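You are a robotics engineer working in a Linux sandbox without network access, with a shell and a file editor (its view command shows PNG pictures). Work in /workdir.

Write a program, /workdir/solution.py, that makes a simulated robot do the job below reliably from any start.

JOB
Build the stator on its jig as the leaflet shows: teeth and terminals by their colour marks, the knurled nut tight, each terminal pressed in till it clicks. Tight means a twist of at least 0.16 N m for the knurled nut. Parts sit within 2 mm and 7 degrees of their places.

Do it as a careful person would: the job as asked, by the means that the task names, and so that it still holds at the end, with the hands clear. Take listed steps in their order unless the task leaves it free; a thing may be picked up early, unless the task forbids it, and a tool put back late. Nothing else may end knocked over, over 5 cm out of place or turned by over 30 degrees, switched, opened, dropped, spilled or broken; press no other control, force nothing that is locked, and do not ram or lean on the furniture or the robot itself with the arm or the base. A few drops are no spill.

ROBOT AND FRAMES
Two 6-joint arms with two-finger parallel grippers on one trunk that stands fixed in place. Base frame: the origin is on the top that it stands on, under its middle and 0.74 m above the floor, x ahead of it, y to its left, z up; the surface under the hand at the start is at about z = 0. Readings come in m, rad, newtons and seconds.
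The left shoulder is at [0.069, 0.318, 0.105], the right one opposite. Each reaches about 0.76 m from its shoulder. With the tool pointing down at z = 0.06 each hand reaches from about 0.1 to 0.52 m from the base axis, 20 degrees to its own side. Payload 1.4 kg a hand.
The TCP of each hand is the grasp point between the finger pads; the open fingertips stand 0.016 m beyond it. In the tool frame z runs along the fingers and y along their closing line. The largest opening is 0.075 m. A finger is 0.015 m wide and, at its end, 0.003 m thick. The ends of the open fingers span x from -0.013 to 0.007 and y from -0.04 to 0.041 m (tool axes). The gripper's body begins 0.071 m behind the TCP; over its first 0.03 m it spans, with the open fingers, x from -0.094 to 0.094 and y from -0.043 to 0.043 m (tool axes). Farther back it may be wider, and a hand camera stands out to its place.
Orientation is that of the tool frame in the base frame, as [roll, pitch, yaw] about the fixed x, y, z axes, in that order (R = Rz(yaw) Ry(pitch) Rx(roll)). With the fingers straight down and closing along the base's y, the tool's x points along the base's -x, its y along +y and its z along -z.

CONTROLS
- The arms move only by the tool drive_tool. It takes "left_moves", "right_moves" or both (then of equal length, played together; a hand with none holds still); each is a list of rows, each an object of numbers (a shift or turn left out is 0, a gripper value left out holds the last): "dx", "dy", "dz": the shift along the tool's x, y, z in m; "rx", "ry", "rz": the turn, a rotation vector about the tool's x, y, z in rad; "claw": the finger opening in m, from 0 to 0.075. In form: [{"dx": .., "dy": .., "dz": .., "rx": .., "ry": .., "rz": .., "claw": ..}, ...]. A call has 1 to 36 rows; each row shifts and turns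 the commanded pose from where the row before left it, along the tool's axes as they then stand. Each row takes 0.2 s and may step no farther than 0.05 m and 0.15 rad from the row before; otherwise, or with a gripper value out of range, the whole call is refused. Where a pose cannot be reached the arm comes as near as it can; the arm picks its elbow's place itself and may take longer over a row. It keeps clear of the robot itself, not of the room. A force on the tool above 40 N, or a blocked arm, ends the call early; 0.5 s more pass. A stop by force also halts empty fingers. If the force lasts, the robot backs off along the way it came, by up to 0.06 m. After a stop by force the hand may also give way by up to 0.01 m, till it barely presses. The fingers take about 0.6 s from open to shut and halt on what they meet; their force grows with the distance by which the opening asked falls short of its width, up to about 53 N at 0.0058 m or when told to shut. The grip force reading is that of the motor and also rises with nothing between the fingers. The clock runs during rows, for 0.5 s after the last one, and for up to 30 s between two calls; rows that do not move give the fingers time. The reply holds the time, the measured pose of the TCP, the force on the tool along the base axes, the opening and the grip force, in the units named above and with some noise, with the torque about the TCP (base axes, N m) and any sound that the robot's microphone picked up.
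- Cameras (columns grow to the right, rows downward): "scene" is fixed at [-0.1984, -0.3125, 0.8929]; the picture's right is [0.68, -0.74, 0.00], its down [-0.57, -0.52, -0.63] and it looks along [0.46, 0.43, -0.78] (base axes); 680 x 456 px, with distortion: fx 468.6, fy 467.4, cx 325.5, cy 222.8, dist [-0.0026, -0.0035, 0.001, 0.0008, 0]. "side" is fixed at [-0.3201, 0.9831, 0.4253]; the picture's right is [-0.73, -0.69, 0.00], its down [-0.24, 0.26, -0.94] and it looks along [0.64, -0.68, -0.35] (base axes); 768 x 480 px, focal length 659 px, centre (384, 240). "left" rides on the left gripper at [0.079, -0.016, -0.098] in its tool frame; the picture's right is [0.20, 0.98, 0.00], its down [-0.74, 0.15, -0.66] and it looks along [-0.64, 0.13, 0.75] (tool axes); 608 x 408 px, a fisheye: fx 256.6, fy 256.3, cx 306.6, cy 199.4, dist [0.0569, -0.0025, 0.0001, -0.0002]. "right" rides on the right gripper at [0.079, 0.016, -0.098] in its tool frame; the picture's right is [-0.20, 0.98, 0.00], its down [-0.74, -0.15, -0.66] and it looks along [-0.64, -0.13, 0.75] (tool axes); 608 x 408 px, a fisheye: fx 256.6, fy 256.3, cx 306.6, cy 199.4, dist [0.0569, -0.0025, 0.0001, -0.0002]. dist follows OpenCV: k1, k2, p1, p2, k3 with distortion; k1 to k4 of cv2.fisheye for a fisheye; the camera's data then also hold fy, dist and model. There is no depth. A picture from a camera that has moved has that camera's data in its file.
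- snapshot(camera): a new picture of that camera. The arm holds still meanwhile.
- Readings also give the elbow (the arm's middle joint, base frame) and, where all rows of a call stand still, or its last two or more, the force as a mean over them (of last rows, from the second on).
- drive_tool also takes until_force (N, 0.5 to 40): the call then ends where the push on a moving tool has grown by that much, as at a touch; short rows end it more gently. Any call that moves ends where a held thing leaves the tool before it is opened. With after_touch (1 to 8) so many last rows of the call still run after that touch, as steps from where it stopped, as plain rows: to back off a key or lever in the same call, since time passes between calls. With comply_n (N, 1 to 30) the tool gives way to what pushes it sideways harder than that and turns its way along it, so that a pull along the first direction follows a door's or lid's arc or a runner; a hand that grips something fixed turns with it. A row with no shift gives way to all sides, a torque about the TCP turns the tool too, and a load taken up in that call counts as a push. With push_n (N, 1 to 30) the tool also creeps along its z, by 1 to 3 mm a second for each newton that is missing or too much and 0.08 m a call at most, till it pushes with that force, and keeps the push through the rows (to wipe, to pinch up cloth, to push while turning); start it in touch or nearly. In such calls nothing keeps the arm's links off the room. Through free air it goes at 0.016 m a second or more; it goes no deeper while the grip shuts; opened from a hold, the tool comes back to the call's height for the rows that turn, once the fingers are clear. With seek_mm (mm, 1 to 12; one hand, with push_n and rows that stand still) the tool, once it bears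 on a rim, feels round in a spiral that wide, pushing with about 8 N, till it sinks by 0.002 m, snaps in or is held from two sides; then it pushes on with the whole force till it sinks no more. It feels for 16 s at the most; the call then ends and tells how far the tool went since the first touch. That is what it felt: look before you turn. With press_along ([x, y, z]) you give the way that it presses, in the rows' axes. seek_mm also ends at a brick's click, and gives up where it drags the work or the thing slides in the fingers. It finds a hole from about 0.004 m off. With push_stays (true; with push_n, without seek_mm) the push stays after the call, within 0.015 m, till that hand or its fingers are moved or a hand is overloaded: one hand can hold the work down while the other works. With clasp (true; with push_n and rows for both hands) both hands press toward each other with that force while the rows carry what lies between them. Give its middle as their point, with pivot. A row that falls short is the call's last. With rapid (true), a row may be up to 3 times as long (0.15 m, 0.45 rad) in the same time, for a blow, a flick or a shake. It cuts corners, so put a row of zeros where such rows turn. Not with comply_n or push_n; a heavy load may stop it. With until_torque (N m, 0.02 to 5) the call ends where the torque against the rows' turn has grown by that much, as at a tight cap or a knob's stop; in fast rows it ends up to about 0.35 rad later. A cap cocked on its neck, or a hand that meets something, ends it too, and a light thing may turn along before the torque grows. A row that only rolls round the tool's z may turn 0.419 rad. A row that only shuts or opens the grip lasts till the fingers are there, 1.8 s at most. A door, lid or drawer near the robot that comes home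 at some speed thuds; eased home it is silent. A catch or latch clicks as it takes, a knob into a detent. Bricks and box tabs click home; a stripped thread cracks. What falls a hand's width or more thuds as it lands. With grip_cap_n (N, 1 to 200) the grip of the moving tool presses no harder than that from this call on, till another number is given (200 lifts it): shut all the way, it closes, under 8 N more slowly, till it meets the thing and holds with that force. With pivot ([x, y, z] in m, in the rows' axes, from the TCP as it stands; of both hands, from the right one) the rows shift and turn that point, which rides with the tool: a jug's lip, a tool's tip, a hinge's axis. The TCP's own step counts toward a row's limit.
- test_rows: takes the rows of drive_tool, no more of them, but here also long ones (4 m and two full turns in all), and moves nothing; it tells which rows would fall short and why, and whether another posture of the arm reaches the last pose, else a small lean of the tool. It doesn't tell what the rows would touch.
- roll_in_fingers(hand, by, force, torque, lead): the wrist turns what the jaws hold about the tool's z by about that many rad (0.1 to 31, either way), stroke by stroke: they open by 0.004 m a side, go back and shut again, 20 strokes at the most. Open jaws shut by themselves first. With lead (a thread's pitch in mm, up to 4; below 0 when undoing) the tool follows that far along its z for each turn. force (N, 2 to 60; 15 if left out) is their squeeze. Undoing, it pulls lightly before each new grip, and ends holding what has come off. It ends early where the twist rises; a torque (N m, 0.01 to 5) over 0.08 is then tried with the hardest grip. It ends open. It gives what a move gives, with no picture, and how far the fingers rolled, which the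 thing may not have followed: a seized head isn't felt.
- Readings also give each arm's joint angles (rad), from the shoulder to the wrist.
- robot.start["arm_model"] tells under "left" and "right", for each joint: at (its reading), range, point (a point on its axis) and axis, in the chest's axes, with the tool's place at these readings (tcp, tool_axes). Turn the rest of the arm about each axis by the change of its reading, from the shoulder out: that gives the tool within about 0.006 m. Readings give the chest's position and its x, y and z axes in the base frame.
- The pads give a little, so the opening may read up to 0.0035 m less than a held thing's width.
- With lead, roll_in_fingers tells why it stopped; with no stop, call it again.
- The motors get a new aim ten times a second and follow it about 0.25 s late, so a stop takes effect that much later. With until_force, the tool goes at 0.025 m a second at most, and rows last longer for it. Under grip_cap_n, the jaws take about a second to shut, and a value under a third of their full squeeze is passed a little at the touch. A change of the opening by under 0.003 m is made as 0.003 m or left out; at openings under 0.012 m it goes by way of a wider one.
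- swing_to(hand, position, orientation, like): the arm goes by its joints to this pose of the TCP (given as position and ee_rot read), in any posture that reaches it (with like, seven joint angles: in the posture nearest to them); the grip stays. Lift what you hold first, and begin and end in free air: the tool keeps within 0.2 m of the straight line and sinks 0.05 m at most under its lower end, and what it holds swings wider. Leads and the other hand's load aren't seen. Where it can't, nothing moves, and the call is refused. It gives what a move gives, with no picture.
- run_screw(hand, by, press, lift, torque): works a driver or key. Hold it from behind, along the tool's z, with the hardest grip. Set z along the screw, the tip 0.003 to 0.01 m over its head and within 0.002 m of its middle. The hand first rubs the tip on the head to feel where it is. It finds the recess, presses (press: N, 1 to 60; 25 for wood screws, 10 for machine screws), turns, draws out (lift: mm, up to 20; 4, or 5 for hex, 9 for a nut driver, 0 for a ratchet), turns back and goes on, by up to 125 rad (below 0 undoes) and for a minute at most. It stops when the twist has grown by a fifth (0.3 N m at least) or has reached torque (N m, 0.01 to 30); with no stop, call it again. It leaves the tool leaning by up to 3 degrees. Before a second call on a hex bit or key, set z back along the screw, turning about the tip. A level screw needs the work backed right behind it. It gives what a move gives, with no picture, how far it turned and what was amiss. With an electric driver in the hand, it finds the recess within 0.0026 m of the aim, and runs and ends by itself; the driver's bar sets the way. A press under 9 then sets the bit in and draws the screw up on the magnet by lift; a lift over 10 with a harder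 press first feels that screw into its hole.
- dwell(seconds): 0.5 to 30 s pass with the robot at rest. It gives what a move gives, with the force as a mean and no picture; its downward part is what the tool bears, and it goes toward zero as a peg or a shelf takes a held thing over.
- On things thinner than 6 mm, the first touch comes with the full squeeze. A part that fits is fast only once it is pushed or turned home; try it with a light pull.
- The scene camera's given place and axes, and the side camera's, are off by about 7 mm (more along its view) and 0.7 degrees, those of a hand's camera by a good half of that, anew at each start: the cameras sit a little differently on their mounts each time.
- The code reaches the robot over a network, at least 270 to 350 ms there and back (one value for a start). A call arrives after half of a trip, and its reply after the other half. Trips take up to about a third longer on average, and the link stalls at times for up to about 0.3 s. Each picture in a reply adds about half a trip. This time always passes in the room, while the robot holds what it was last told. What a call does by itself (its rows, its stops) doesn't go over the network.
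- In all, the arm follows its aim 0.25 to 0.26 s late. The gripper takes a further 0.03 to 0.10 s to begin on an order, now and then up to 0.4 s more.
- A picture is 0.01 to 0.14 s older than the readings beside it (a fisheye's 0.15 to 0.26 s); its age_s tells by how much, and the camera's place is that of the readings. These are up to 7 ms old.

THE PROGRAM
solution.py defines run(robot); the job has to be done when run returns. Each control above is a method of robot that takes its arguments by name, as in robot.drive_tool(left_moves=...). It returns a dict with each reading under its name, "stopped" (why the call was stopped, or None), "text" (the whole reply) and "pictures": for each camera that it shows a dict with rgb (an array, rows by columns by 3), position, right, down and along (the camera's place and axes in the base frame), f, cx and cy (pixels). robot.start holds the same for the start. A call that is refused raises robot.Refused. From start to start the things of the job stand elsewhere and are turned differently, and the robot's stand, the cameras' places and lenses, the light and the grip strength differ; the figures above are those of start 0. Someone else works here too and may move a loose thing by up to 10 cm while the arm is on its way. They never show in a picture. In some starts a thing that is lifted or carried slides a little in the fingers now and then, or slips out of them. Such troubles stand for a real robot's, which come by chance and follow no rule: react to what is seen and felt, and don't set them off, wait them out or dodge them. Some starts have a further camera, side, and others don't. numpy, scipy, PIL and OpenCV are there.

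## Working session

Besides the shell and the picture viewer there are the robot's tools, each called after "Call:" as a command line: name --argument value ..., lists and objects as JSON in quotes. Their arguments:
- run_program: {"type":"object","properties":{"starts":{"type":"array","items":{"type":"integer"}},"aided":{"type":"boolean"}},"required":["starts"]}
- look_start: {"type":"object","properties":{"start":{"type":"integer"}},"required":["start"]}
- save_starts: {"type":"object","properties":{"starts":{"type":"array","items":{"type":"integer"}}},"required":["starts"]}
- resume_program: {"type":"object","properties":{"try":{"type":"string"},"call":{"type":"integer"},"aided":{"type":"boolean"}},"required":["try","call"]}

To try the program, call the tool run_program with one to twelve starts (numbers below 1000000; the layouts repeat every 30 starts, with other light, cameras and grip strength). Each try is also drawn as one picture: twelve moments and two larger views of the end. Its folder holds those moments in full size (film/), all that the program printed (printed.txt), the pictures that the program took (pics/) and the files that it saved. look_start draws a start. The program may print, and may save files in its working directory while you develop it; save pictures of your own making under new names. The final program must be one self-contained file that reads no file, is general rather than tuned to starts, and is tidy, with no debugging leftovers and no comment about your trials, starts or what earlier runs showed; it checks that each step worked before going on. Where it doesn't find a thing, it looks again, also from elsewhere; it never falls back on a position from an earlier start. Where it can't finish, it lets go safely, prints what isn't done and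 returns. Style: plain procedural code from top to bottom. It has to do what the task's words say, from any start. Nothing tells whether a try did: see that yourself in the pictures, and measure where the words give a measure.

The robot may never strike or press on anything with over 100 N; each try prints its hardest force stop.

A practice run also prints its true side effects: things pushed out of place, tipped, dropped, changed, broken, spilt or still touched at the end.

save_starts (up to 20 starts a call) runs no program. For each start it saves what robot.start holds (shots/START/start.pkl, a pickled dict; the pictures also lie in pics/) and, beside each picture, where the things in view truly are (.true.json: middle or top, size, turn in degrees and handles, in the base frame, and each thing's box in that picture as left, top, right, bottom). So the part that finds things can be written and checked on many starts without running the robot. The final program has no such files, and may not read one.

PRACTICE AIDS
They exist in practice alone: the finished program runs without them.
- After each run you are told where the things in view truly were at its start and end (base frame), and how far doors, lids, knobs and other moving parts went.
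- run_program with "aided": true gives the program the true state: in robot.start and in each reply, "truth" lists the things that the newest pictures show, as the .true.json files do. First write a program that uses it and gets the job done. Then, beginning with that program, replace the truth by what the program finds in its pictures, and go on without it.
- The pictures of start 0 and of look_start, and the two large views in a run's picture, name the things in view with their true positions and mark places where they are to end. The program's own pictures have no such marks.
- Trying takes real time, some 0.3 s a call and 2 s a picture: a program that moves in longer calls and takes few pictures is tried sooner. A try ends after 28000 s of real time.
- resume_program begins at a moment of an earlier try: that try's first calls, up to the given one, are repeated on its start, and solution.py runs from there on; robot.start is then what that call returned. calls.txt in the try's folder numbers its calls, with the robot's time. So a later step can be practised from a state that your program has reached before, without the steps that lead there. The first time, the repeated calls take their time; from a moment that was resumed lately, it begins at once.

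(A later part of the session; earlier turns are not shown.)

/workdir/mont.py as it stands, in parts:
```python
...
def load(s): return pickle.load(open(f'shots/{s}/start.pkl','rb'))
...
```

View /workdir/v/sc0.png

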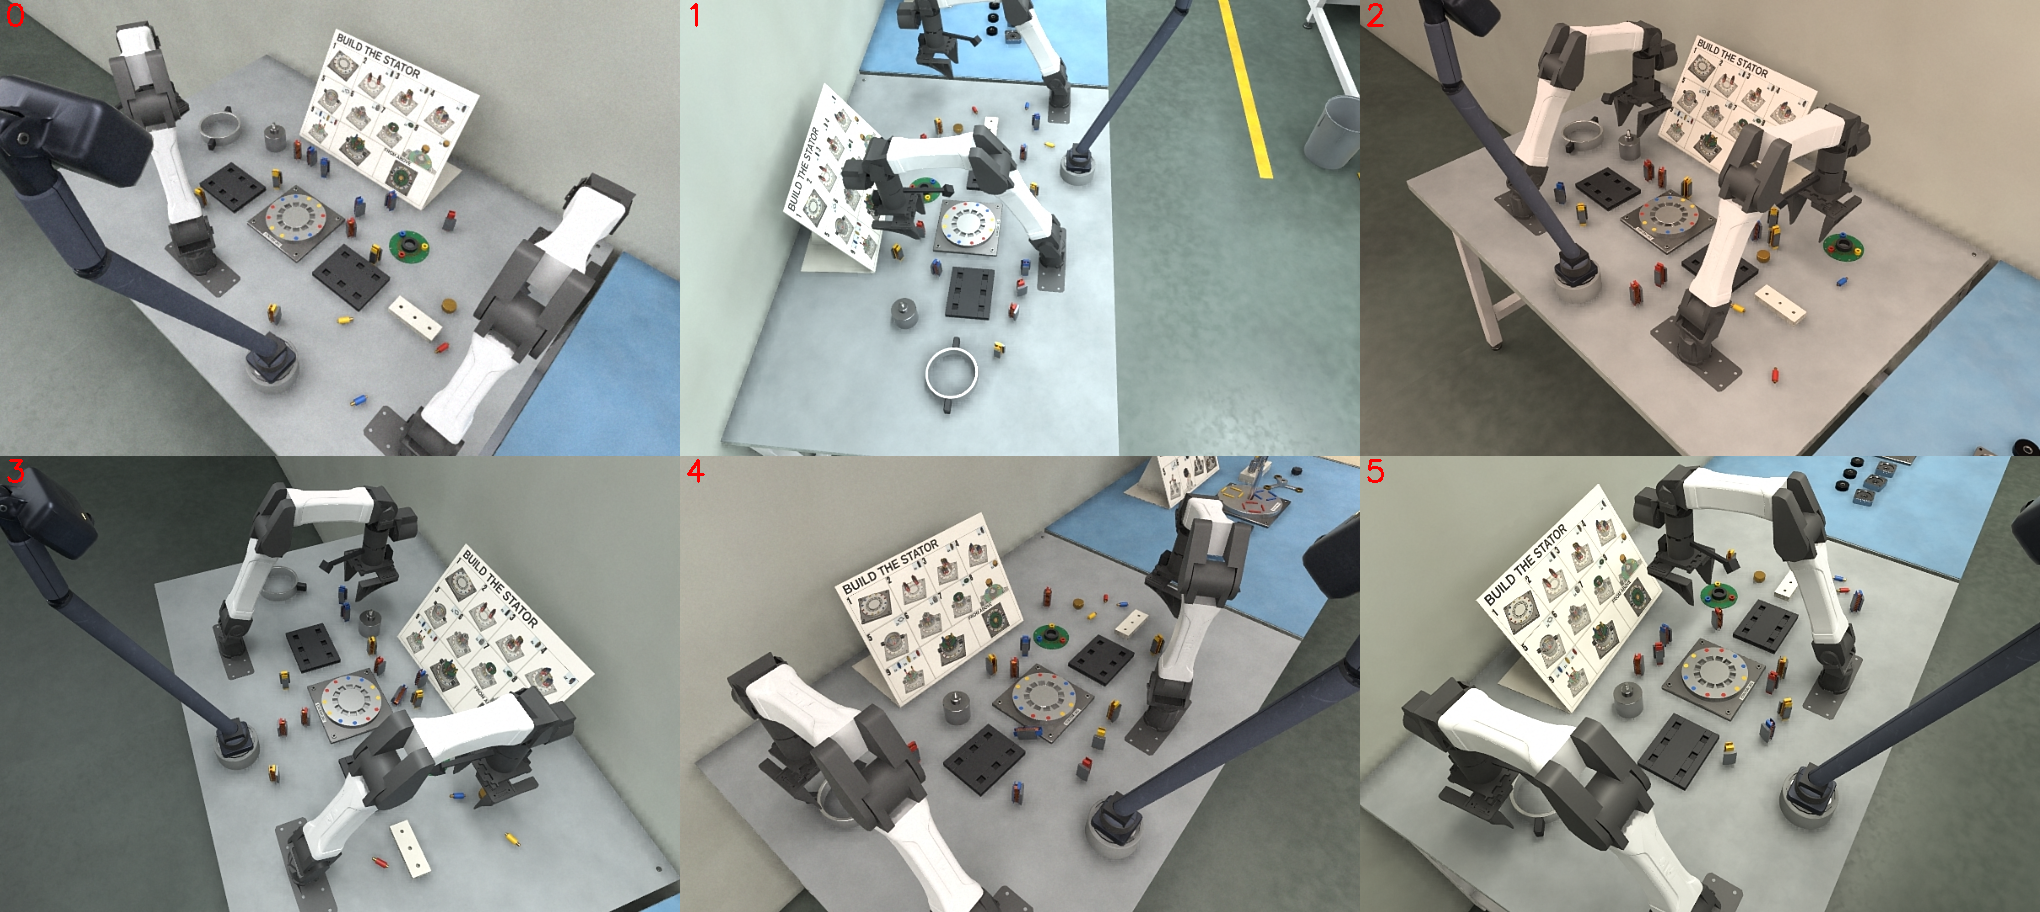

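View /workdir/v/sc1.png

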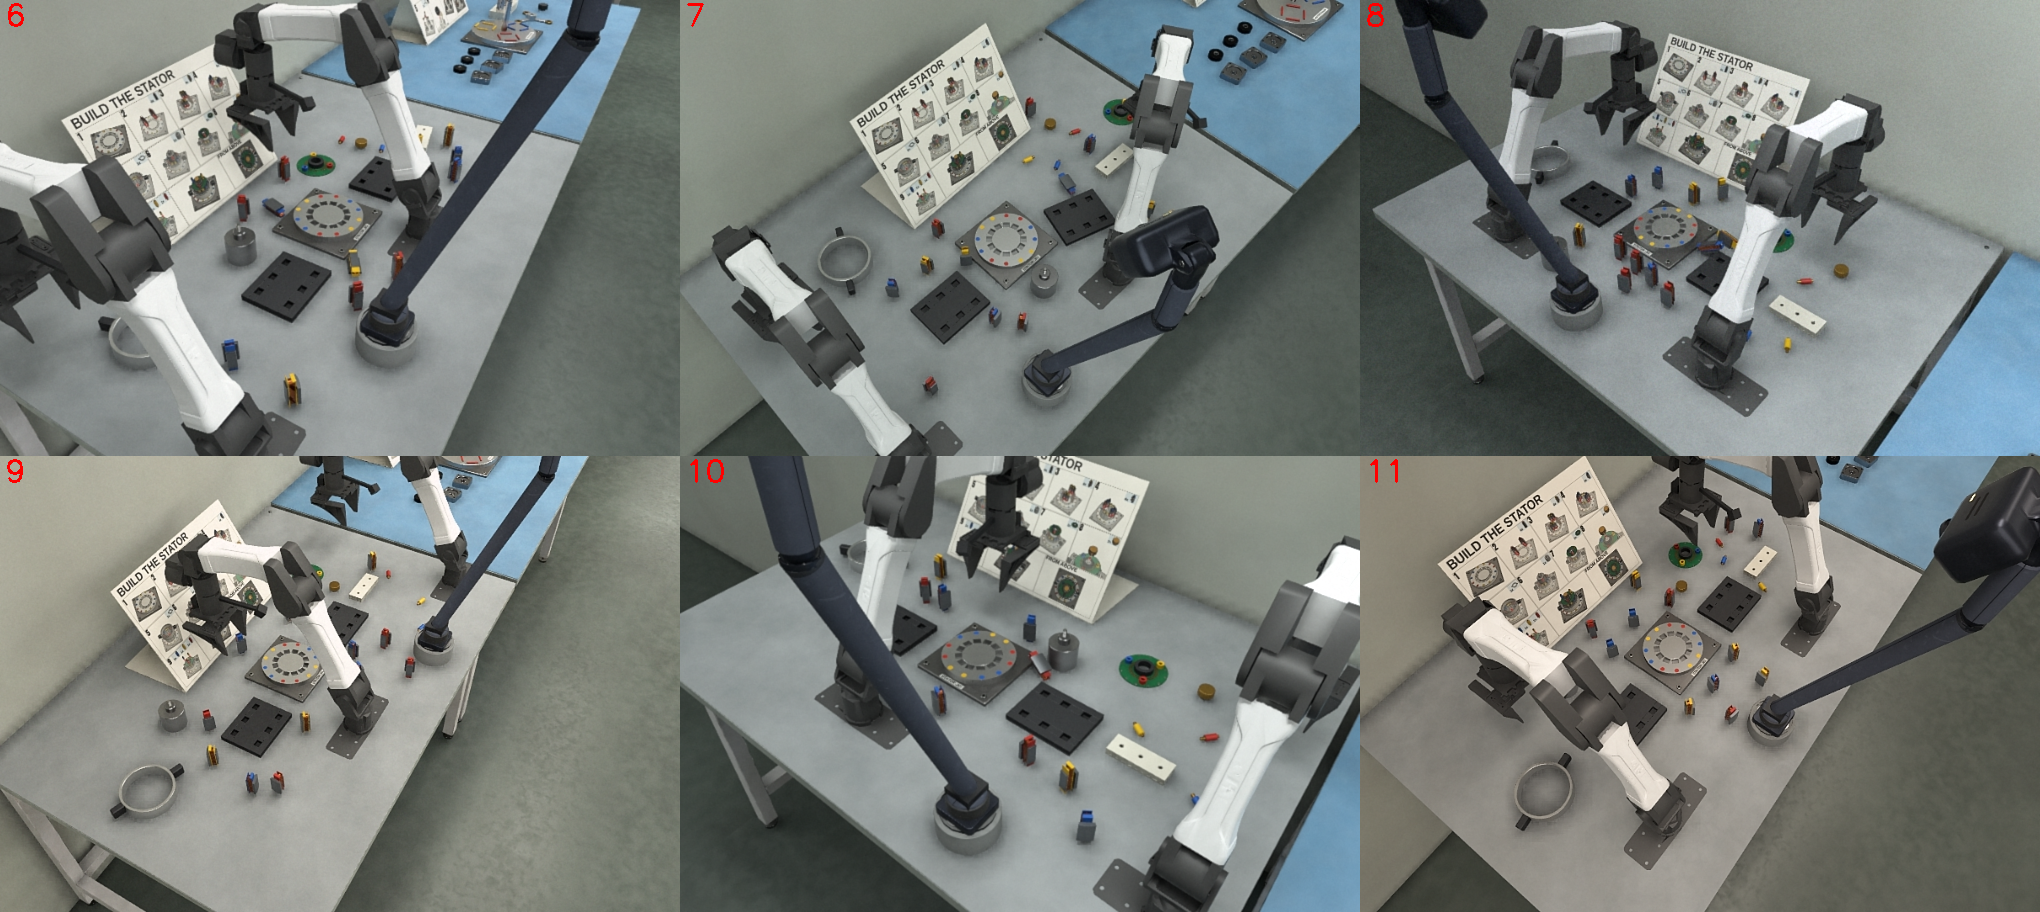

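```bash
cd /workdir; cat > t1.py <<'E'
import json,glob,os
for s in range(30):
    T={}
    for f in sorted(glob.glob(f'shots/{s}/pics/*.true.json')):
        for t in json.load(open(f))['things']:
            T[(t['name'],tuple(t['centre']))]=t
    n=sum('tooth' in k[0] for k in T)
    print(s,'teeth',n,' | '.join(f"{k[0].split()[-1]} {k[1][0]:.3f},{k[1][1]:.3f} y{t['yaw']:.0f}" for k,t in T.items() if 'tooth' not in k[0]), [(t['name'],t['centre'],t['tilt'],t['size']) for t in T.values() if t['tilt']!=0])
E
python3 t1.py
```

```text
0 teeth 12 sleeve 0.381,0.620 y32 | mandrel 0.448,0.461 y-89 | board 0.417,-0.020 y-85 | nut 0.341,-0.177 y-69 []
1 teeth 12 sleeve 0.274,0.640 y90 | mandrel 0.407,0.506 y-21 | board 0.433,0.106 y86 | nut 0.370,-0.137 y-148 []
2 teeth 12 sleeve 0.358,0.463 y-155 | mandrel 0.405,0.308 y-67 | board 0.522,-0.323 y-111 | nut 0.354,-0.222 y-104 []
3 teeth 11 sleeve 0.243,0.483 y-34 | mandrel 0.427,0.232 y-83 | board 0.405,-0.166 y-25 | nut 0.474,-0.293 y-164 | terminal 0.203,-0.342 y131 [('blue wound tooth', [0.41, 0.006, 0.01], 90, [0.022, 0.026, 0.061]), ('red terminal', [0.203, -0.342, 0.006], 90, [0.012, 0.012, 0.03])]
4 teeth 12 sleeve 0.427,0.268 y44 | mandrel 0.414,-0.019 y2 | board 0.409,-0.367 y-86 | nut 0.425,-0.516 y76 [('blue wound tooth', [0.258, -0.074, 0.016], 76, [0.022, 0.026, 0.061])]
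5 teeth 12 sleeve 0.428,0.232 y124 | mandrel 0.406,-0.014 y86 | board 0.409,-0.416 y-85 | nut 0.349,-0.521 y35 []
6 teeth 12 sleeve 0.342,0.193 y-164 | mandrel 0.332,-0.049 y-177 | board 0.376,-0.400 y-78 | nut 0.322,-0.530 y-81 [('yellow wound tooth', [0.13, -0.134, 0.011], 90, [0.022, 0.026, 0.061]), ('blue wound tooth', [0.362, -0.201, 0.011], 90, [0.022, 0.026, 0.061])]
7 teeth 12 sleeve 0.508,0.119 y-27 | mandrel 0.153,-0.155 y93 | board 0.369,-0.685 y-98 | nut 0.466,-0.513 y104 [('blue wound tooth', [0.306, -0.4, 0.011], 90, [0.022, 0.026, 0.061])]
8 teeth 12 sleeve 0.289,0.438 y-145 | mandrel 0.066,0.143 y32 | board 0.437,-0.169 y178 | nut 0.433,-0.343 y105 [('yellow wound tooth', [0.36, -0.099, 0.01], 90, [0.022, 0.026, 0.061]), ('blue wound tooth', [0.307, -0.091, 0.018], 67, [0.022, 0.026, 0.061])]
9 teeth 12 sleeve 0.361,0.687 y-108 | mandrel 0.437,0.506 y-173 | board 0.445,-0.122 y172 | nut 0.343,-0.100 y-85 []
10 teeth 12 sleeve 0.411,0.655 y112 | mandrel 0.394,0.101 y17 | board 0.472,-0.035 y-65 | nut 0.482,-0.158 y-117 [('red wound tooth', [0.346, 0.12, 0.016], 74, [0.022, 0.026, 0.061])]
11 teeth 12 sleeve 0.293,0.407 y99 | mandrel 0.432,0.202 y-22 | board 0.453,-0.295 y82 | nut 0.390,-0.193 y-109 []
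12 teeth 12 sleeve 0.436,0.644 y163 | mandrel 0.447,0.246 y-14 | board 0.404,-0.009 y-57 | nut 0.388,-0.122 y13 [('blue wound tooth', [0.13, 0.047, 0.01], 90, [0.022, 0.026, 0.061])]
13 teeth 12 sleeve 0.425,0.412 y122 | mandrel 0.433,-0.108 y59 | board 0.515,-0.239 y-104 | nut 0.365,-0.314 y-110 [('blue wound tooth', [0.407, 0.142, 0.011], 90, [0.022, 0.026, 0.061])]
14 teeth 12 sleeve 0.280,0.364 y-157 | mandrel 0.396,0.137 y53 | board 0.459,-0.437 y-159 | nut 0.346,-0.352 y51 [('blue wound tooth', [0.322, -0.241, 0.011], 90, [0.022, 0.026, 0.061])]
15 teeth 12 sleeve 0.358,0.252 y-38 | mandrel 0.388,-0.019 y80 | board 0.406,-0.379 y-71 | nut 0.467,-0.582 y-146 [('red wound tooth', [0.427, -0.18, 0.01], 90, [0.022, 0.026, 0.061])]
16 teeth 12 sleeve 0.413,0.527 y96 | mandrel 0.421,0.361 y-110 | board 0.425,0.055 y11 | nut 0.499,-0.121 y97 [('yellow wound tooth', [0.173, 0.406, 0.011], 90, [0.022, 0.026, 0.061])]
17 teeth 12 sleeve 0.353,0.440 y-105 | mandrel 0.155,0.318 y86 | board 0.438,-0.101 y26 | nut 0.439,-0.220 y109 [('yellow wound tooth', [0.358, 0.168, 0.01], 90, [0.022, 0.026, 0.061])]
18 teeth 12 sleeve 0.325,0.545 y137 | mandrel 0.435,0.221 y-120 | board 0.397,-0.062 y165 | nut 0.380,-0.244 y-93 []
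19 teeth 11 sleeve 0.429,0.176 y-175 | mandrel 0.213,0.195 y7 | board 0.411,-0.395 y-94 | nut 0.448,-0.479 y147 | terminal 0.215,-0.557 y12 [('yellow wound tooth', [0.34, -0.386, 0.011], 90, [0.022, 0.026, 0.061]), ('blue wound tooth', [0.181, -0.056, 0.011], 90, [0.022, 0.026, 0.061]), ('red terminal', [0.215, -0.557, 0.006], 90, [0.012, 0.012, 0.03])]
20 teeth 12 sleeve 0.308,0.546 y125 | mandrel 0.432,0.230 y94 | board 0.540,-0.169 y24 | nut 0.446,-0.288 y152 [('red wound tooth', [0.377, -0.187, 0.01], 90, [0.022, 0.026, 0.061])]
21 teeth 12 sleeve 0.252,0.428 y66 | mandrel 0.429,0.131 y-93 | board 0.433,-0.227 y180 | nut 0.408,-0.356 y115 []
22 teeth 12 sleeve 0.324,0.361 y-73 | mandrel 0.449,0.049 y177 | board 0.385,-0.245 y-80 | nut 0.341,-0.423 y-164 []
23 teeth 12 sleeve 0.471,0.169 y-91 | mandrel 0.441,-0.014 y152 | board 0.134,-0.507 y88 | nut 0.379,-0.480 y-59 [('blue wound tooth', [0.186, -0.104, 0.011], 90, [0.022, 0.026, 0.061])]
24 teeth 12 sleeve 0.332,0.267 y134 | mandrel 0.423,-0.033 y-156 | board 0.429,-0.414 y-90 | nut 0.468,-0.564 y-143 []
25 teeth 12 sleeve 0.357,0.574 y3 | mandrel 0.439,0.246 y-109 | board 0.437,-0.165 y93 | nut 0.297,-0.109 y-118 []
26 teeth 12 sleeve 0.331,0.673 y-147 | mandrel 0.090,0.536 y145 | board 0.403,0.041 y-62 | nut 0.539,-0.029 y92 [('yellow wound tooth', [0.38, 0.325, 0.01], 90, [0.022, 0.026, 0.061]), ('blue wound tooth', [0.322, 0.373, 0.011], 90, [0.022, 0.026, 0.061])]
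27 teeth 12 sleeve 0.423,0.626 y-7 | mandrel 0.443,0.251 y-71 | board 0.460,-0.244 y-135 | nut 0.437,0.044 y-162 []
28 teeth 12 sleeve 0.339,0.560 y-45 | mandrel 0.383,0.303 y52 | board 0.420,-0.097 y-88 | nut 0.433,-0.185 y158 [('blue wound tooth', [0.369, -0.114, 0.012], 87, [0.022, 0.026, 0.061])]
29 teeth 12 sleeve 0.466,0.150 y167 | mandrel 0.143,-0.014 y16 | board 0.438,-0.494 y61 | nut 0.383,-0.335 y-148 [('yellow wound tooth', [0.222, -0.06, 0.019], 71, [0.022, 0.026, 0.061])]
```

```bash
cd /workdir; cat > t2.py <<'E'
import pickle, numpy as np, cv2, sys
def load(s): return pickle.load(open(f'shots/{s}/start.pkl','rb'))
ims=[]
for s in [2,4,5,6,7,11,15,23,24]:
    d=load(s); im=np.vstack([d['pictures'][c]['rgb'][::-1,::-1,::-1] for c in ['left']])
    ims.append(im.copy())
for s,i in zip([2,4,5,6,7,11,15,23,24],range(9)):
    if s in (5,6,23,24,11): ims[i]=load(s)['pictures']['right']['rgb'][::-1,::-1,::-1].copy()
cv2.imwrite('v/h.png',np.vstack([np.hstack(ims[i*3:i*3+3]) for i in range(3)]))
E
python3 t2.py
```

```text
(no output)
```

View /workdir/v/h.png

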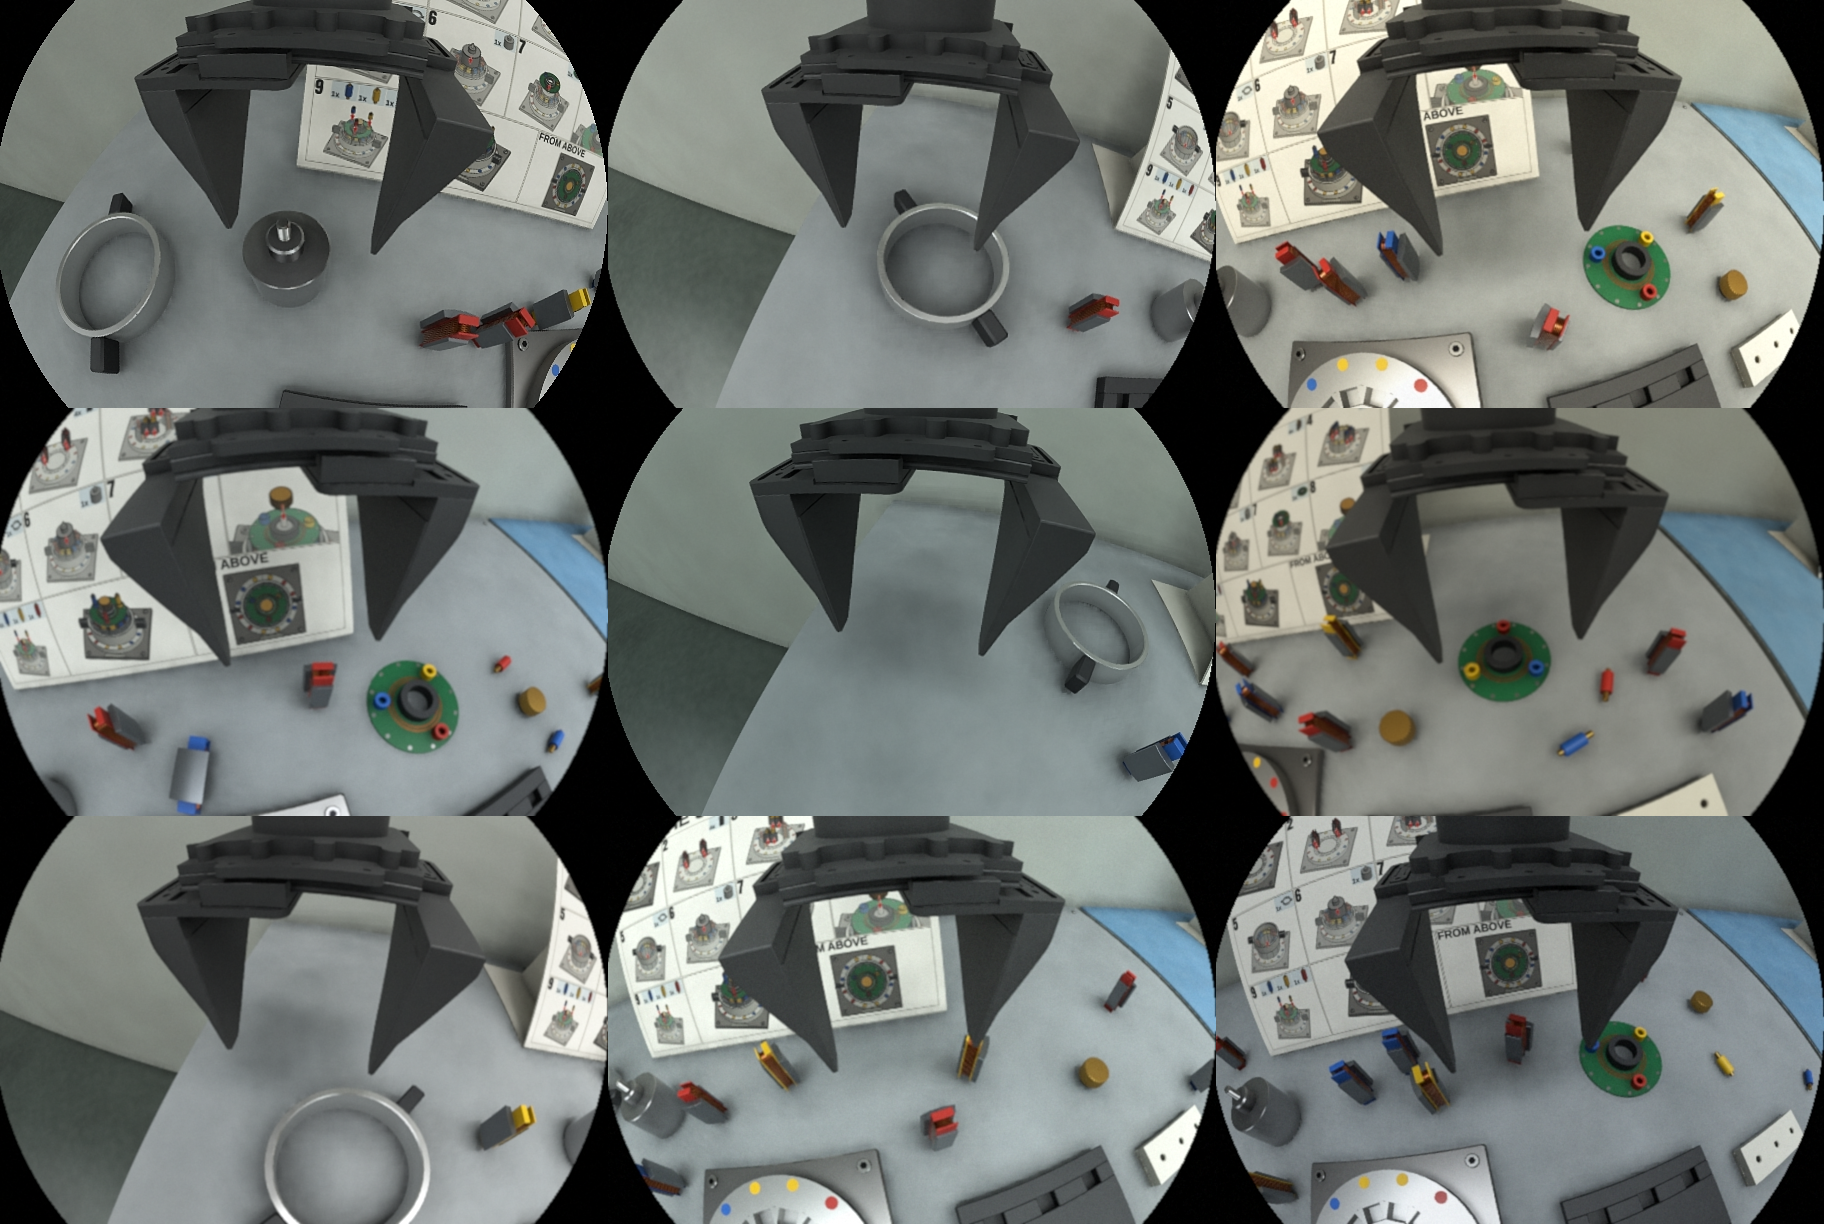

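```bash
cd /workdir; mkdir -p dev; cat > dev/base.py <<'E'
import numpy as np, cv2, pickle, time, os
from scipy.spatial.transform import Rotation as Rot
np.set_printoptions(precision=4, suppress=True, linewidth=200)
DOWN = np.diag([-1.0, 1.0, -1.0])
def rz(a): return Rot.from_rotvec([0,0,a]).as_matrix()
def ry(a): return Rot.from_rotvec([0,a,0]).as_matrix()
def rx(a): return Rot.from_rotvec([a,0,0]).as_matrix()
def pose_of(r,h): return np.array(r[h+'_position']), Rot.from_euler('xyz', r[h+'_ee_rot']).as_matrix()
LOG=[]
def log(kind,**k):
    LOG.append(dict(kind=kind,**k))
def save():
    pickle.dump(LOG,open('log.pkl','wb'))
def rows_between(p0,R0,p1,R1,step=0.04,turn=0.14,n=None):
    w=Rot.from_matrix(R0.T@R1).as_rotvec()
    if n is None: n=max(1,int(np.ceil(max(np.linalg.norm(p1-p0)/step,np.linalg.norm(w)/turn))))
    rows=[];R=R0
    for i in range(n):
        d=R.T@(p1-p0)/n
        rows.append(dict(dx=d[0],dy=d[1],dz=d[2],rx=w[0]/n,ry=w[1]/n,rz=w[2]/n))
        R=R@Rot.from_rotvec(w/n).as_matrix()
    return [{k:float(v) for k,v in r.items()} for r in rows]
E
cat > dev/e1.py <<'E'
def run(robot):
    print(os.getcwd(), [m for m in dir(robot) if not m.startswith('_')])
    r=robot.start
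    print(r.keys())
    h='left'
    p,R=pose_of(r,h)
    def go(p1,R1,claw=None):
        nonlocal p,R
        rows=rows_between(p,R,np.array(p1),R1)
        if claw is not None: rows[0]['claw']=claw
        r=robot.drive_tool(**{h+'_moves':rows})
        p,R=np.array(p1),R1
        pm,Rm=pose_of(r,h)
        print('cmd',p,'err',pm-p,np.degrees(Rot.from_matrix(Rm@R.T).as_rotvec()),r['t'],r['stopped'],list(r['pictures']))
        log('move',r=r,p=p,R=R)
        return r
    r=go(p+[0,0,0.1],R)
    print(r['text'])
    print({k:v for k,v in r.items() if k not in('text','pictures','truth')})
    print(r.get('truth'))
    r=go(p+[0,0,0.0],R,claw=0.075)
    r=robot.snapshot(camera='left'); print(r['text']); print(r.keys())
    t=robot.test_rows(left_moves=[dict(dx=-0.5)]); print(t)
    for y in (0.40,0.31,0.22,0.13):
      for z,x in ((0.24,0.54),(0.15,0.5)):
        go([x,y,z],ry(-1.0)@DOWN)
        r=robot.snapshot(camera='left'); log('snap',r=r)
    save()
E
cat dev/base.py dev/e1.py > solution.py
```

```text
(no output)
```

Call:
run_program --starts '[0]' --aided true

```text
start 0: the program ran to its end; ended at 21 s after 20 calls; force stops 0; side effects: none; picture: runs/004_start0/film.png
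truly, at the start (base frame, m): red wound tooth middle [0.349, 0.102, 0.031], turned -34.0 degrees; red wound tooth middle [0.156, 0.506, 0.031], turned -48.0 degrees; yellow wound tooth middle [0.073, 0.072, 0.031], turned -67.0 degrees; yellow wound tooth middle [0.341, 0.345, 0.031], turned 34.0 degrees; blue wound tooth middle [0.482, 0.086, 0.031], turned 68.0 degrees; blue wound tooth middle [0.455, 0.284, 0.031], turned 31.0 degrees; red wound tooth middle [0.454, 0.381, 0.031], turned 131.0 degrees; red wound tooth middle [0.522, -0.056, 0.031], turned -151.0 degrees; yellow wound tooth middle [0.169, 0.434, 0.031], turned -169.0 degrees; yellow wound tooth middle [0.328, 0.014, 0.031], turned 7.0 degrees; blue wound tooth middle [0.461, 0.336, 0.031], turned -91.0 degrees; blue wound tooth middle [0.411, 0.129, 0.031], turned -113.0 degrees; stator sleeve middle [0.381, 0.62, 0.015], turned 32.0 degrees; centring mandrel middle [0.448, 0.461, 0.041], turned -89.0 degrees; connection board middle [0.417, -0.02, 0.008], turned -85.0 degrees; knurled nut middle [0.341, -0.177, 0.01], turned -69.0 degrees
truly, at the end (base frame, m): red wound tooth middle [0.349, 0.102, 0.031], turned -34.0 degrees; red wound tooth middle [0.156, 0.506, 0.031], turned -48.0 degrees; yellow wound tooth middle [0.073, 0.072, 0.031], turned -67.0 degrees; yellow wound tooth middle [0.341, 0.345, 0.031], turned 34.0 degrees; blue wound tooth middle [0.482, 0.086, 0.031], turned 68.0 degrees; blue wound tooth middle [0.455, 0.284, 0.031], turned 31.0 degrees; red wound tooth middle [0.454, 0.381, 0.031], turned 131.0 degrees; red wound tooth middle [0.522, -0.056, 0.031], turned -151.0 degrees; yellow wound tooth middle [0.169, 0.434, 0.031], turned -169.0 degrees; yellow wound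 tooth middle [0.328, 0.014, 0.031], turned 7.0 degrees; blue wound tooth middle [0.461, 0.336, 0.031], turned -91.0 degrees; blue wound tooth middle [0.411, 0.129, 0.031], turned -113.0 degrees; stator sleeve middle [0.381, 0.62, 0.015], turned 32.0 degrees; centring mandrel middle [0.448, 0.461, 0.041], turned -89.0 degrees; connection board middle [0.417, -0.02, 0.008], turned -85.0 degrees; knurled nut middle [0.341, -0.177, 0.01], turned -69.0 degrees
[0.0, 0.061]}, {'name': 'blue wound tooth', 'centre': [0.482, 0.086, 0.031], 'size': [0.022, 0.026, 0.061], 'yaw': 68.0, 'tilt': 0, 'foot_top_z': [0.0, 0.061]}, {'name': 'blue wound tooth', 'centre': [0.455, 0.284, 0.031], 'size': [0.022, 0.026, 0.061], 'yaw': 31.0, 'tilt': 0, 'foot_top_z': [0.0, 0.061]}, {'name': 'red wound tooth', 'centre': [0.454, 0.381, 0.031], 'size': [0.022, 0.026, 0.061], 'yaw': 131.0, 'tilt': 0, 'foot_top_z': [0.0, 0.061]}, {'name': 'red wound tooth', 'centre': [0.522, -0.056, 0.031], 'size': [0.022, 0.026, 0.061], 'yaw': -151.0, 'tilt': 0, 'foot_top_z': [0.0, 0.061]}, {'name': 'yellow wound tooth', 'centre': [0.169, 0.434, 0.031], 'size': [0.022, 0.026, 0.061], 'yaw': -169.0, 'tilt': 0, 'foot_top_z': [0.0, 0.061]}, {'name': 'yellow wound tooth', 'centre': [0.328, 0.014, 0.031], 'size': [0.022, 0.026, 0.061], 'yaw': 7.0, 'tilt': 0, 'foot_top_z': [0.0, 0.061]}, {'name': 'blue wound tooth', 'centre': [0.461, 0.336, 0.031], 'size': [0.022, 0.026, 0.061], 'yaw': -91.0, 'tilt': 0, 'foot_top_z': [0.0, 0.061]}, {'name': 'blue wound tooth', 'centre': [0.411, 0.129, 0.031], 'size': [0.022, 0.026, 0.061], 'yaw': -113.0, 'tilt': 0, 'foot_top_z': [0.0, 0.061]}, {'name': 'stator sleeve', 'centre': [0.381, 0.62, 0.015], 'size': [0.172, 0.118, 0.03], 'yaw': 32.0, 'tilt': 0, 'foot_top_z': [0.0, 0.03]}, {'name':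 'centring mandrel', 'centre': [0.448, 0.461, 0.041], 'size': [0.059, 0.059, 0.083], 'yaw': -89.0, 'tilt': 0, 'foot_top_z': [0.0, 0.083]}, {'name': 'connection board', 'centre': [0.417, -0.02, 0.008], 'size': [0.094, 0.094, 0.015], 'yaw': -85.0, 'tilt': 0, 'foot_top_z': [0.0, 0.015]}, {'name': 'knurled nut', 'centre': [0.341, -0.177, 0.01], 'size': [0.03, 0.03, 0.02], 'yaw': -69.0, 'tilt': 0, 'foot_top_z': [0.0, 0.02]}], 'pictures': {}}
cmd [0.54 0.4  0.24] err [ 0.0005 -0.0003 -0.0521] [ 0.2018 -0.2876 -0.2886] 6.0 None []
cmd [0.5  0.4  0.15] err [ 0.0018 -0.0005 -0.0574] [-0.0503  0.401   0.1292] 8.0 None []
cmd [0.54 0.31 0.24] err [-0.0014 -0.0009 -0.0542] [ 0.1705 -0.4018 -0.2221] 10.2 None []
cmd [0.5  0.31 0.15] err [ 0.0016 -0.0012 -0.0566] [ 0.1125  0.2287 -0.3193] 12.2 None []
cmd [0.54 0.22 0.24] err [-0.001  -0.001  -0.0552] [ 0.1101 -0.2295 -0.2043] 14.4 None []
cmd [0.5  0.22 0.15] err [ 0.0017 -0.0008 -0.0564] [ 0.2682  0.2276 -0.2505] 16.3 None []
cmd [0.54 0.13 0.24] err [-0.0011  0.0001 -0.0545] [ 0.0485 -0.2293 -0.2436] 18.5 None []
cmd [0.5  0.13 0.15] err [ 0.0019 -0.0001 -0.0588] [ 0.3947  0.3984 -0.173 ] 20.5 None []
```

```bash
cd /workdir; ls -R runs/004_start0; cut -c1-600 runs/004_start0/printed.txt; cat runs/004_start0/calls.txt | cut -c1-200
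```

```text
runs/004_start0:
calls.txt
film
film.png
log.pkl
pics
printed.txt
solution.py

runs/004_start0/film:
00_0s.png
01_0s.png
02_6s.png
03_6s.png
04_6s.png
05_12s.png
06_12s.png
07_19s.png
08_19s.png
09_19s.png
10_21s.png
11_21s.png

runs/004_start0/pics:
000_left.json
000_left.png
000_right.json
000_right.png
000_scene.json
000_scene.png
000_side.json
000_side.png
003_left.json
003_left.png
007_left.json
007_left.png
009_left.json
009_left.png
011_left.json
011_left.png
014_left.json
014_left.png
016_left.json
016_left.png
018_left.json
018_left.png
021_left.json
021_left.png
023_left.json
023_left.png
/workdir/runs/004_start0 ['Refused', 'start']
dict_keys(['stopped', 'text', 't', 'left_position', 'left_ee_rot', 'left_ft_force', 'left_moment', 'left_grip_width', 'left_grip_force', 'left_joint angles', 'left_elbow', 'right_position', 'right_ee_rot', 'right_ft_force', 'right_moment', 'right_grip_width', 'right_grip_force', 'right_joint angles', 'right_elbow', 'chest position', 'chest axes', 'truth', 'pictures', 'arm_model'])
cmd [0.1878 0.6301 0.2192] err [-0.0002 -0.0005 -0.0537] [ 0.3448 -0.1698  0.0571] 1.1 None []
t: 1.1
left_position: [0.1876, 0.6296, 0.1655]
left_ee_rot: [3.114, 0.001, -3.135]
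left_ft_force: [-2.0, -1.5, -1.3]
left_moment: [0.04, -0.01, 0.02]
left_grip_width: 0.0749
left_grip_force: 0.1
left_joint angles: [-1.086, 0.387, 0.0, 1.197, 1.531, 1.583, -1.08]
left_elbow: [0.116, 0.4059, 0.3492]
left hand out of reach, approached as far as the arm can: row 2 (row 2: joint 4 at its end (1 is at the shoulder); short by 0.022 m and 0.0 rad)
right_position: [0.396, -0.2961, 0.1267]
right_ee_rot: [3.135, -0.037, 3.142]
right_ft_force: [0.2, 0.3, -0.3]
right_moment: [0.02, -0.03, 0.0]
right_grip_width: 0.0749
right_grip_force: 0.1
right_joint angles: [0.007, 0.461, 0.0, 1.257, 1.461, 1.564, 0.007]
right_elbow: [0.1968, -0.299, 0.3409]
left joints allow a turn about the tool's z of: [0.873, -0.175]
chest position: [-0.0, -0.0001, 0.1051]
chest axes: [[1.0, 0.0, 0.0], [0.0, 1.0, 0.0], [0.0, 0.0, 1.0]]
{'stopped': None, 't': 1.1, 'left_position': [0.1876, 0.6296, 0.1655], 'left_ee_rot': [3.114, 0.001, -3.135], 'left_ft_force': [-2.0, -1.5, -1.3], 'left_moment': [0.04, -0.01, 0.02], 'left_grip_width': 0.0749, 'left_grip_force': 0.1, 'left_joint angles': [-1.086, 0.387, 0.0, 1.197, 1.531, 1.583, -1.08], 'left_elbow': [0.116, 0.4059, 0.3492], 'left hand out of reach, approached as far as the arm can': 'row 2 (row 2: joint 4 at its end (1 is at the shoulder); short by 0.022 m and 0.0 rad)', 'right_position': [0.396, -0.2961, 0.1267], 'right_ee_rot': [3.135, -0.037, 3.142], 'right_ft_force': [0.2
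[{'name': 'red wound tooth', 'centre': [0.349, 0.102, 0.031], 'size': [0.022, 0.026, 0.061], 'yaw': -34.0, 'tilt': 0, 'foot_top_z': [0.0, 0.061]}, {'name': 'red wound tooth', 'centre': [0.156, 0.506, 0.031], 'size': [0.022, 0.026, 0.061], 'yaw': -48.0, 'tilt': 0, 'foot_top_z': [0.0, 0.061]}, {'name': 'yellow wound tooth', 'centre': [0.073, 0.072, 0.031], 'size': [0.022, 0.026, 0.061], 'yaw': -67.0, 'tilt': 0, 'foot_top_z': [0.0, 0.061]}, {'name': 'yellow wound tooth', 'centre': [0.341, 0.345, 0.031], 'size': [0.022, 0.026, 0.061], 'yaw': 34.0, 'tilt': 0, 'foot_top_z': [0.0, 0.061]}, {'name': '
cmd [0.1878 0.6301 0.2192] err [-0.0001 -0.0005 -0.0536] [ 0.3448 -0.1698  0.0571] 2.1 None []
taken
dict_keys(['stopped', 'text', 'taken', 'truth', 'pictures'])
{'stopped': None, 'text': 'left hand would fall short: row 1 (row 1: joint 4 at its end (1 is at the shoulder); short by 0.481 m and 0.0 rad; no clear posture reaches the last pose from here)', 'left hand would fall short': 'row 1 (row 1: joint 4 at its end (1 is at the shoulder); short by 0.481 m and 0.0 rad; no clear posture reaches the last pose from here)', 'truth': [{'name': 'red wound tooth', 'centre': [0.349, 0.102, 0.031], 'size': [0.022, 0.026, 0.061], 'yaw': -34.0, 'tilt': 0, 'foot_top_z': [0.0, 0.061]}, {'name': 'red wound tooth', 'centre': [0.156, 0.506, 0.031], 'size': [0.022, 0.0
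cmd [0.54 0.4  0.24] err [ 0.0005 -0.0003 -0.0521] [ 0.2018 -0.2876 -0.2886] 6.0 None []
cmd [0.5  0.4  0.15] err [ 0.0018 -0.0005 -0.0574] [-0.0503  0.401   0.1292] 8.0 None []
cmd [0.54 0.31 0.24] err [-0.0014 -0.0009 -0.0542] [ 0.1705 -0.4018 -0.2221] 10.2 None []
cmd [0.5  0.31 0.15] err [ 0.0016 -0.0012 -0.0566] [ 0.1125  0.2287 -0.3193] 12.2 None []
cmd [0.54 0.22 0.24] err [-0.001  -0.001  -0.0552] [ 0.1101 -0.2295 -0.2043] 14.4 None []
cmd [0.5  0.22 0.15] err [ 0.0017 -0.0008 -0.0564] [ 0.2682  0.2276 -0.2505] 16.3 None []
cmd [0.54 0.13 0.24] err [-0.0011  0.0001 -0.0545] [ 0.0485 -0.2293 -0.2436] 18.5 None []
cmd [0.5  0.13 0.15] err [ 0.0019 -0.0001 -0.0588] [ 0.3947  0.3984 -0.173 ] 20.5 None []
1 1.1 s drive_tool
2 2.1 s drive_tool
3 2.5 s snapshot
4 3.0 s test_rows
5 6.0 s drive_tool
6 6.4 s snapshot
7 8.0 s drive_tool
8 8.4 s snapshot
9 10.2 s drive_tool
10 10.6 s snapshot
11 12.2 s drive_tool
12 12.6 s snapshot
13 14.4 s drive_tool
14 14.7 s snapshot
15 16.3 s drive_tool
16 16.7 s snapshot
17 18.5 s drive_tool
18 18.9 s snapshot
19 20.5 s drive_tool
20 20.8 s snapshot
```

View /workdir/runs/004_start0/film.png

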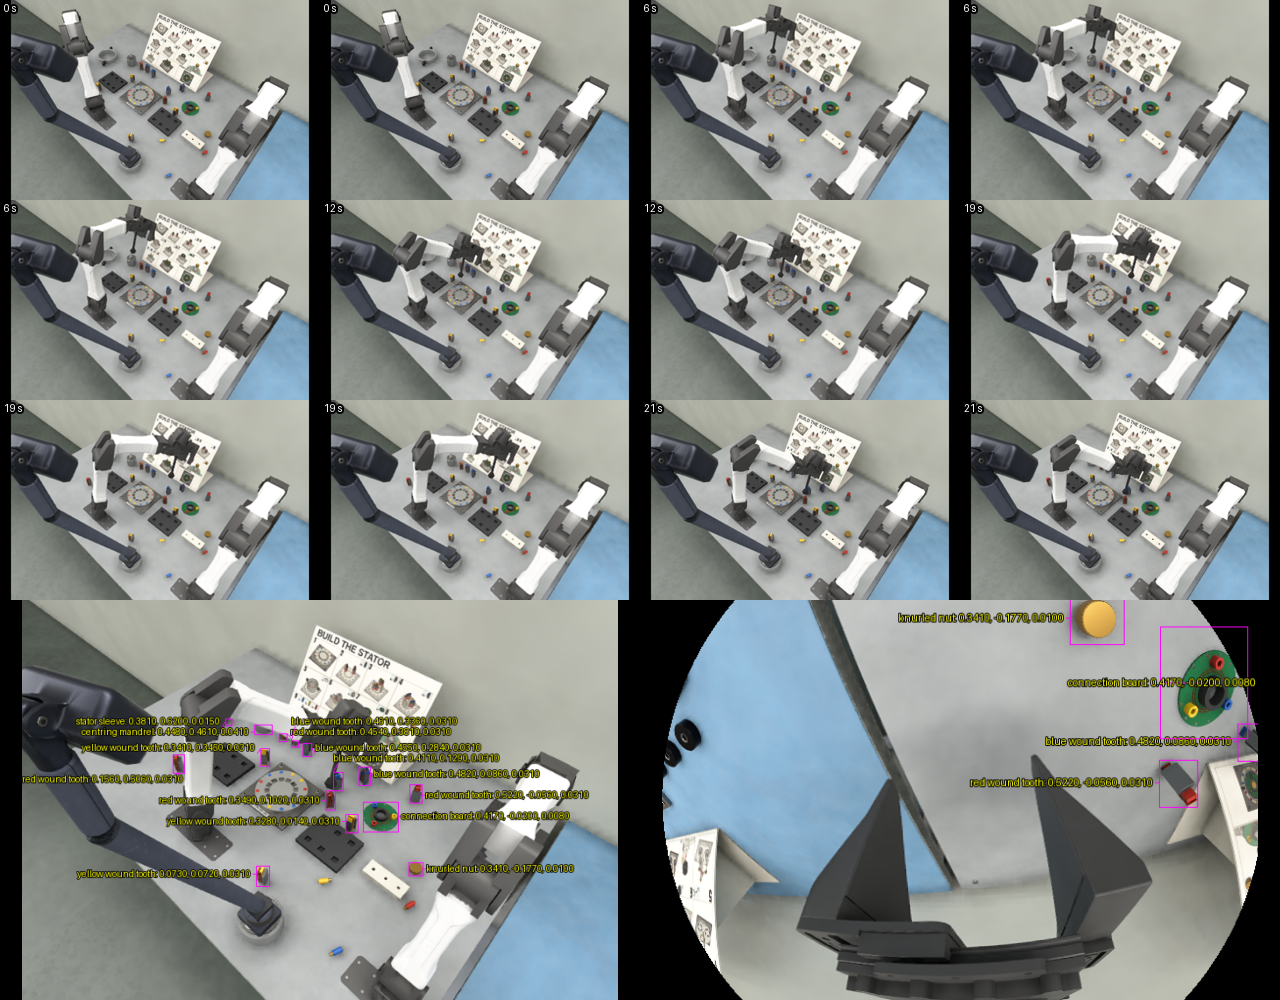

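```bash
cd /workdir; python3 -c "
import cv2,numpy as np
ims=[cv2.imread(f'runs/004_start0/pics/{n:03d}_left.png')[::-1,::-1] for n in (7,9,11,14,16,18,21,23)]
ims.append(ims[0]*0)
cv2.imwrite('v/h.png',np.vstack([np.hstack(ims[i*3:i*3+3]) for i in range(3)]))"
```

```text
(no output)
```

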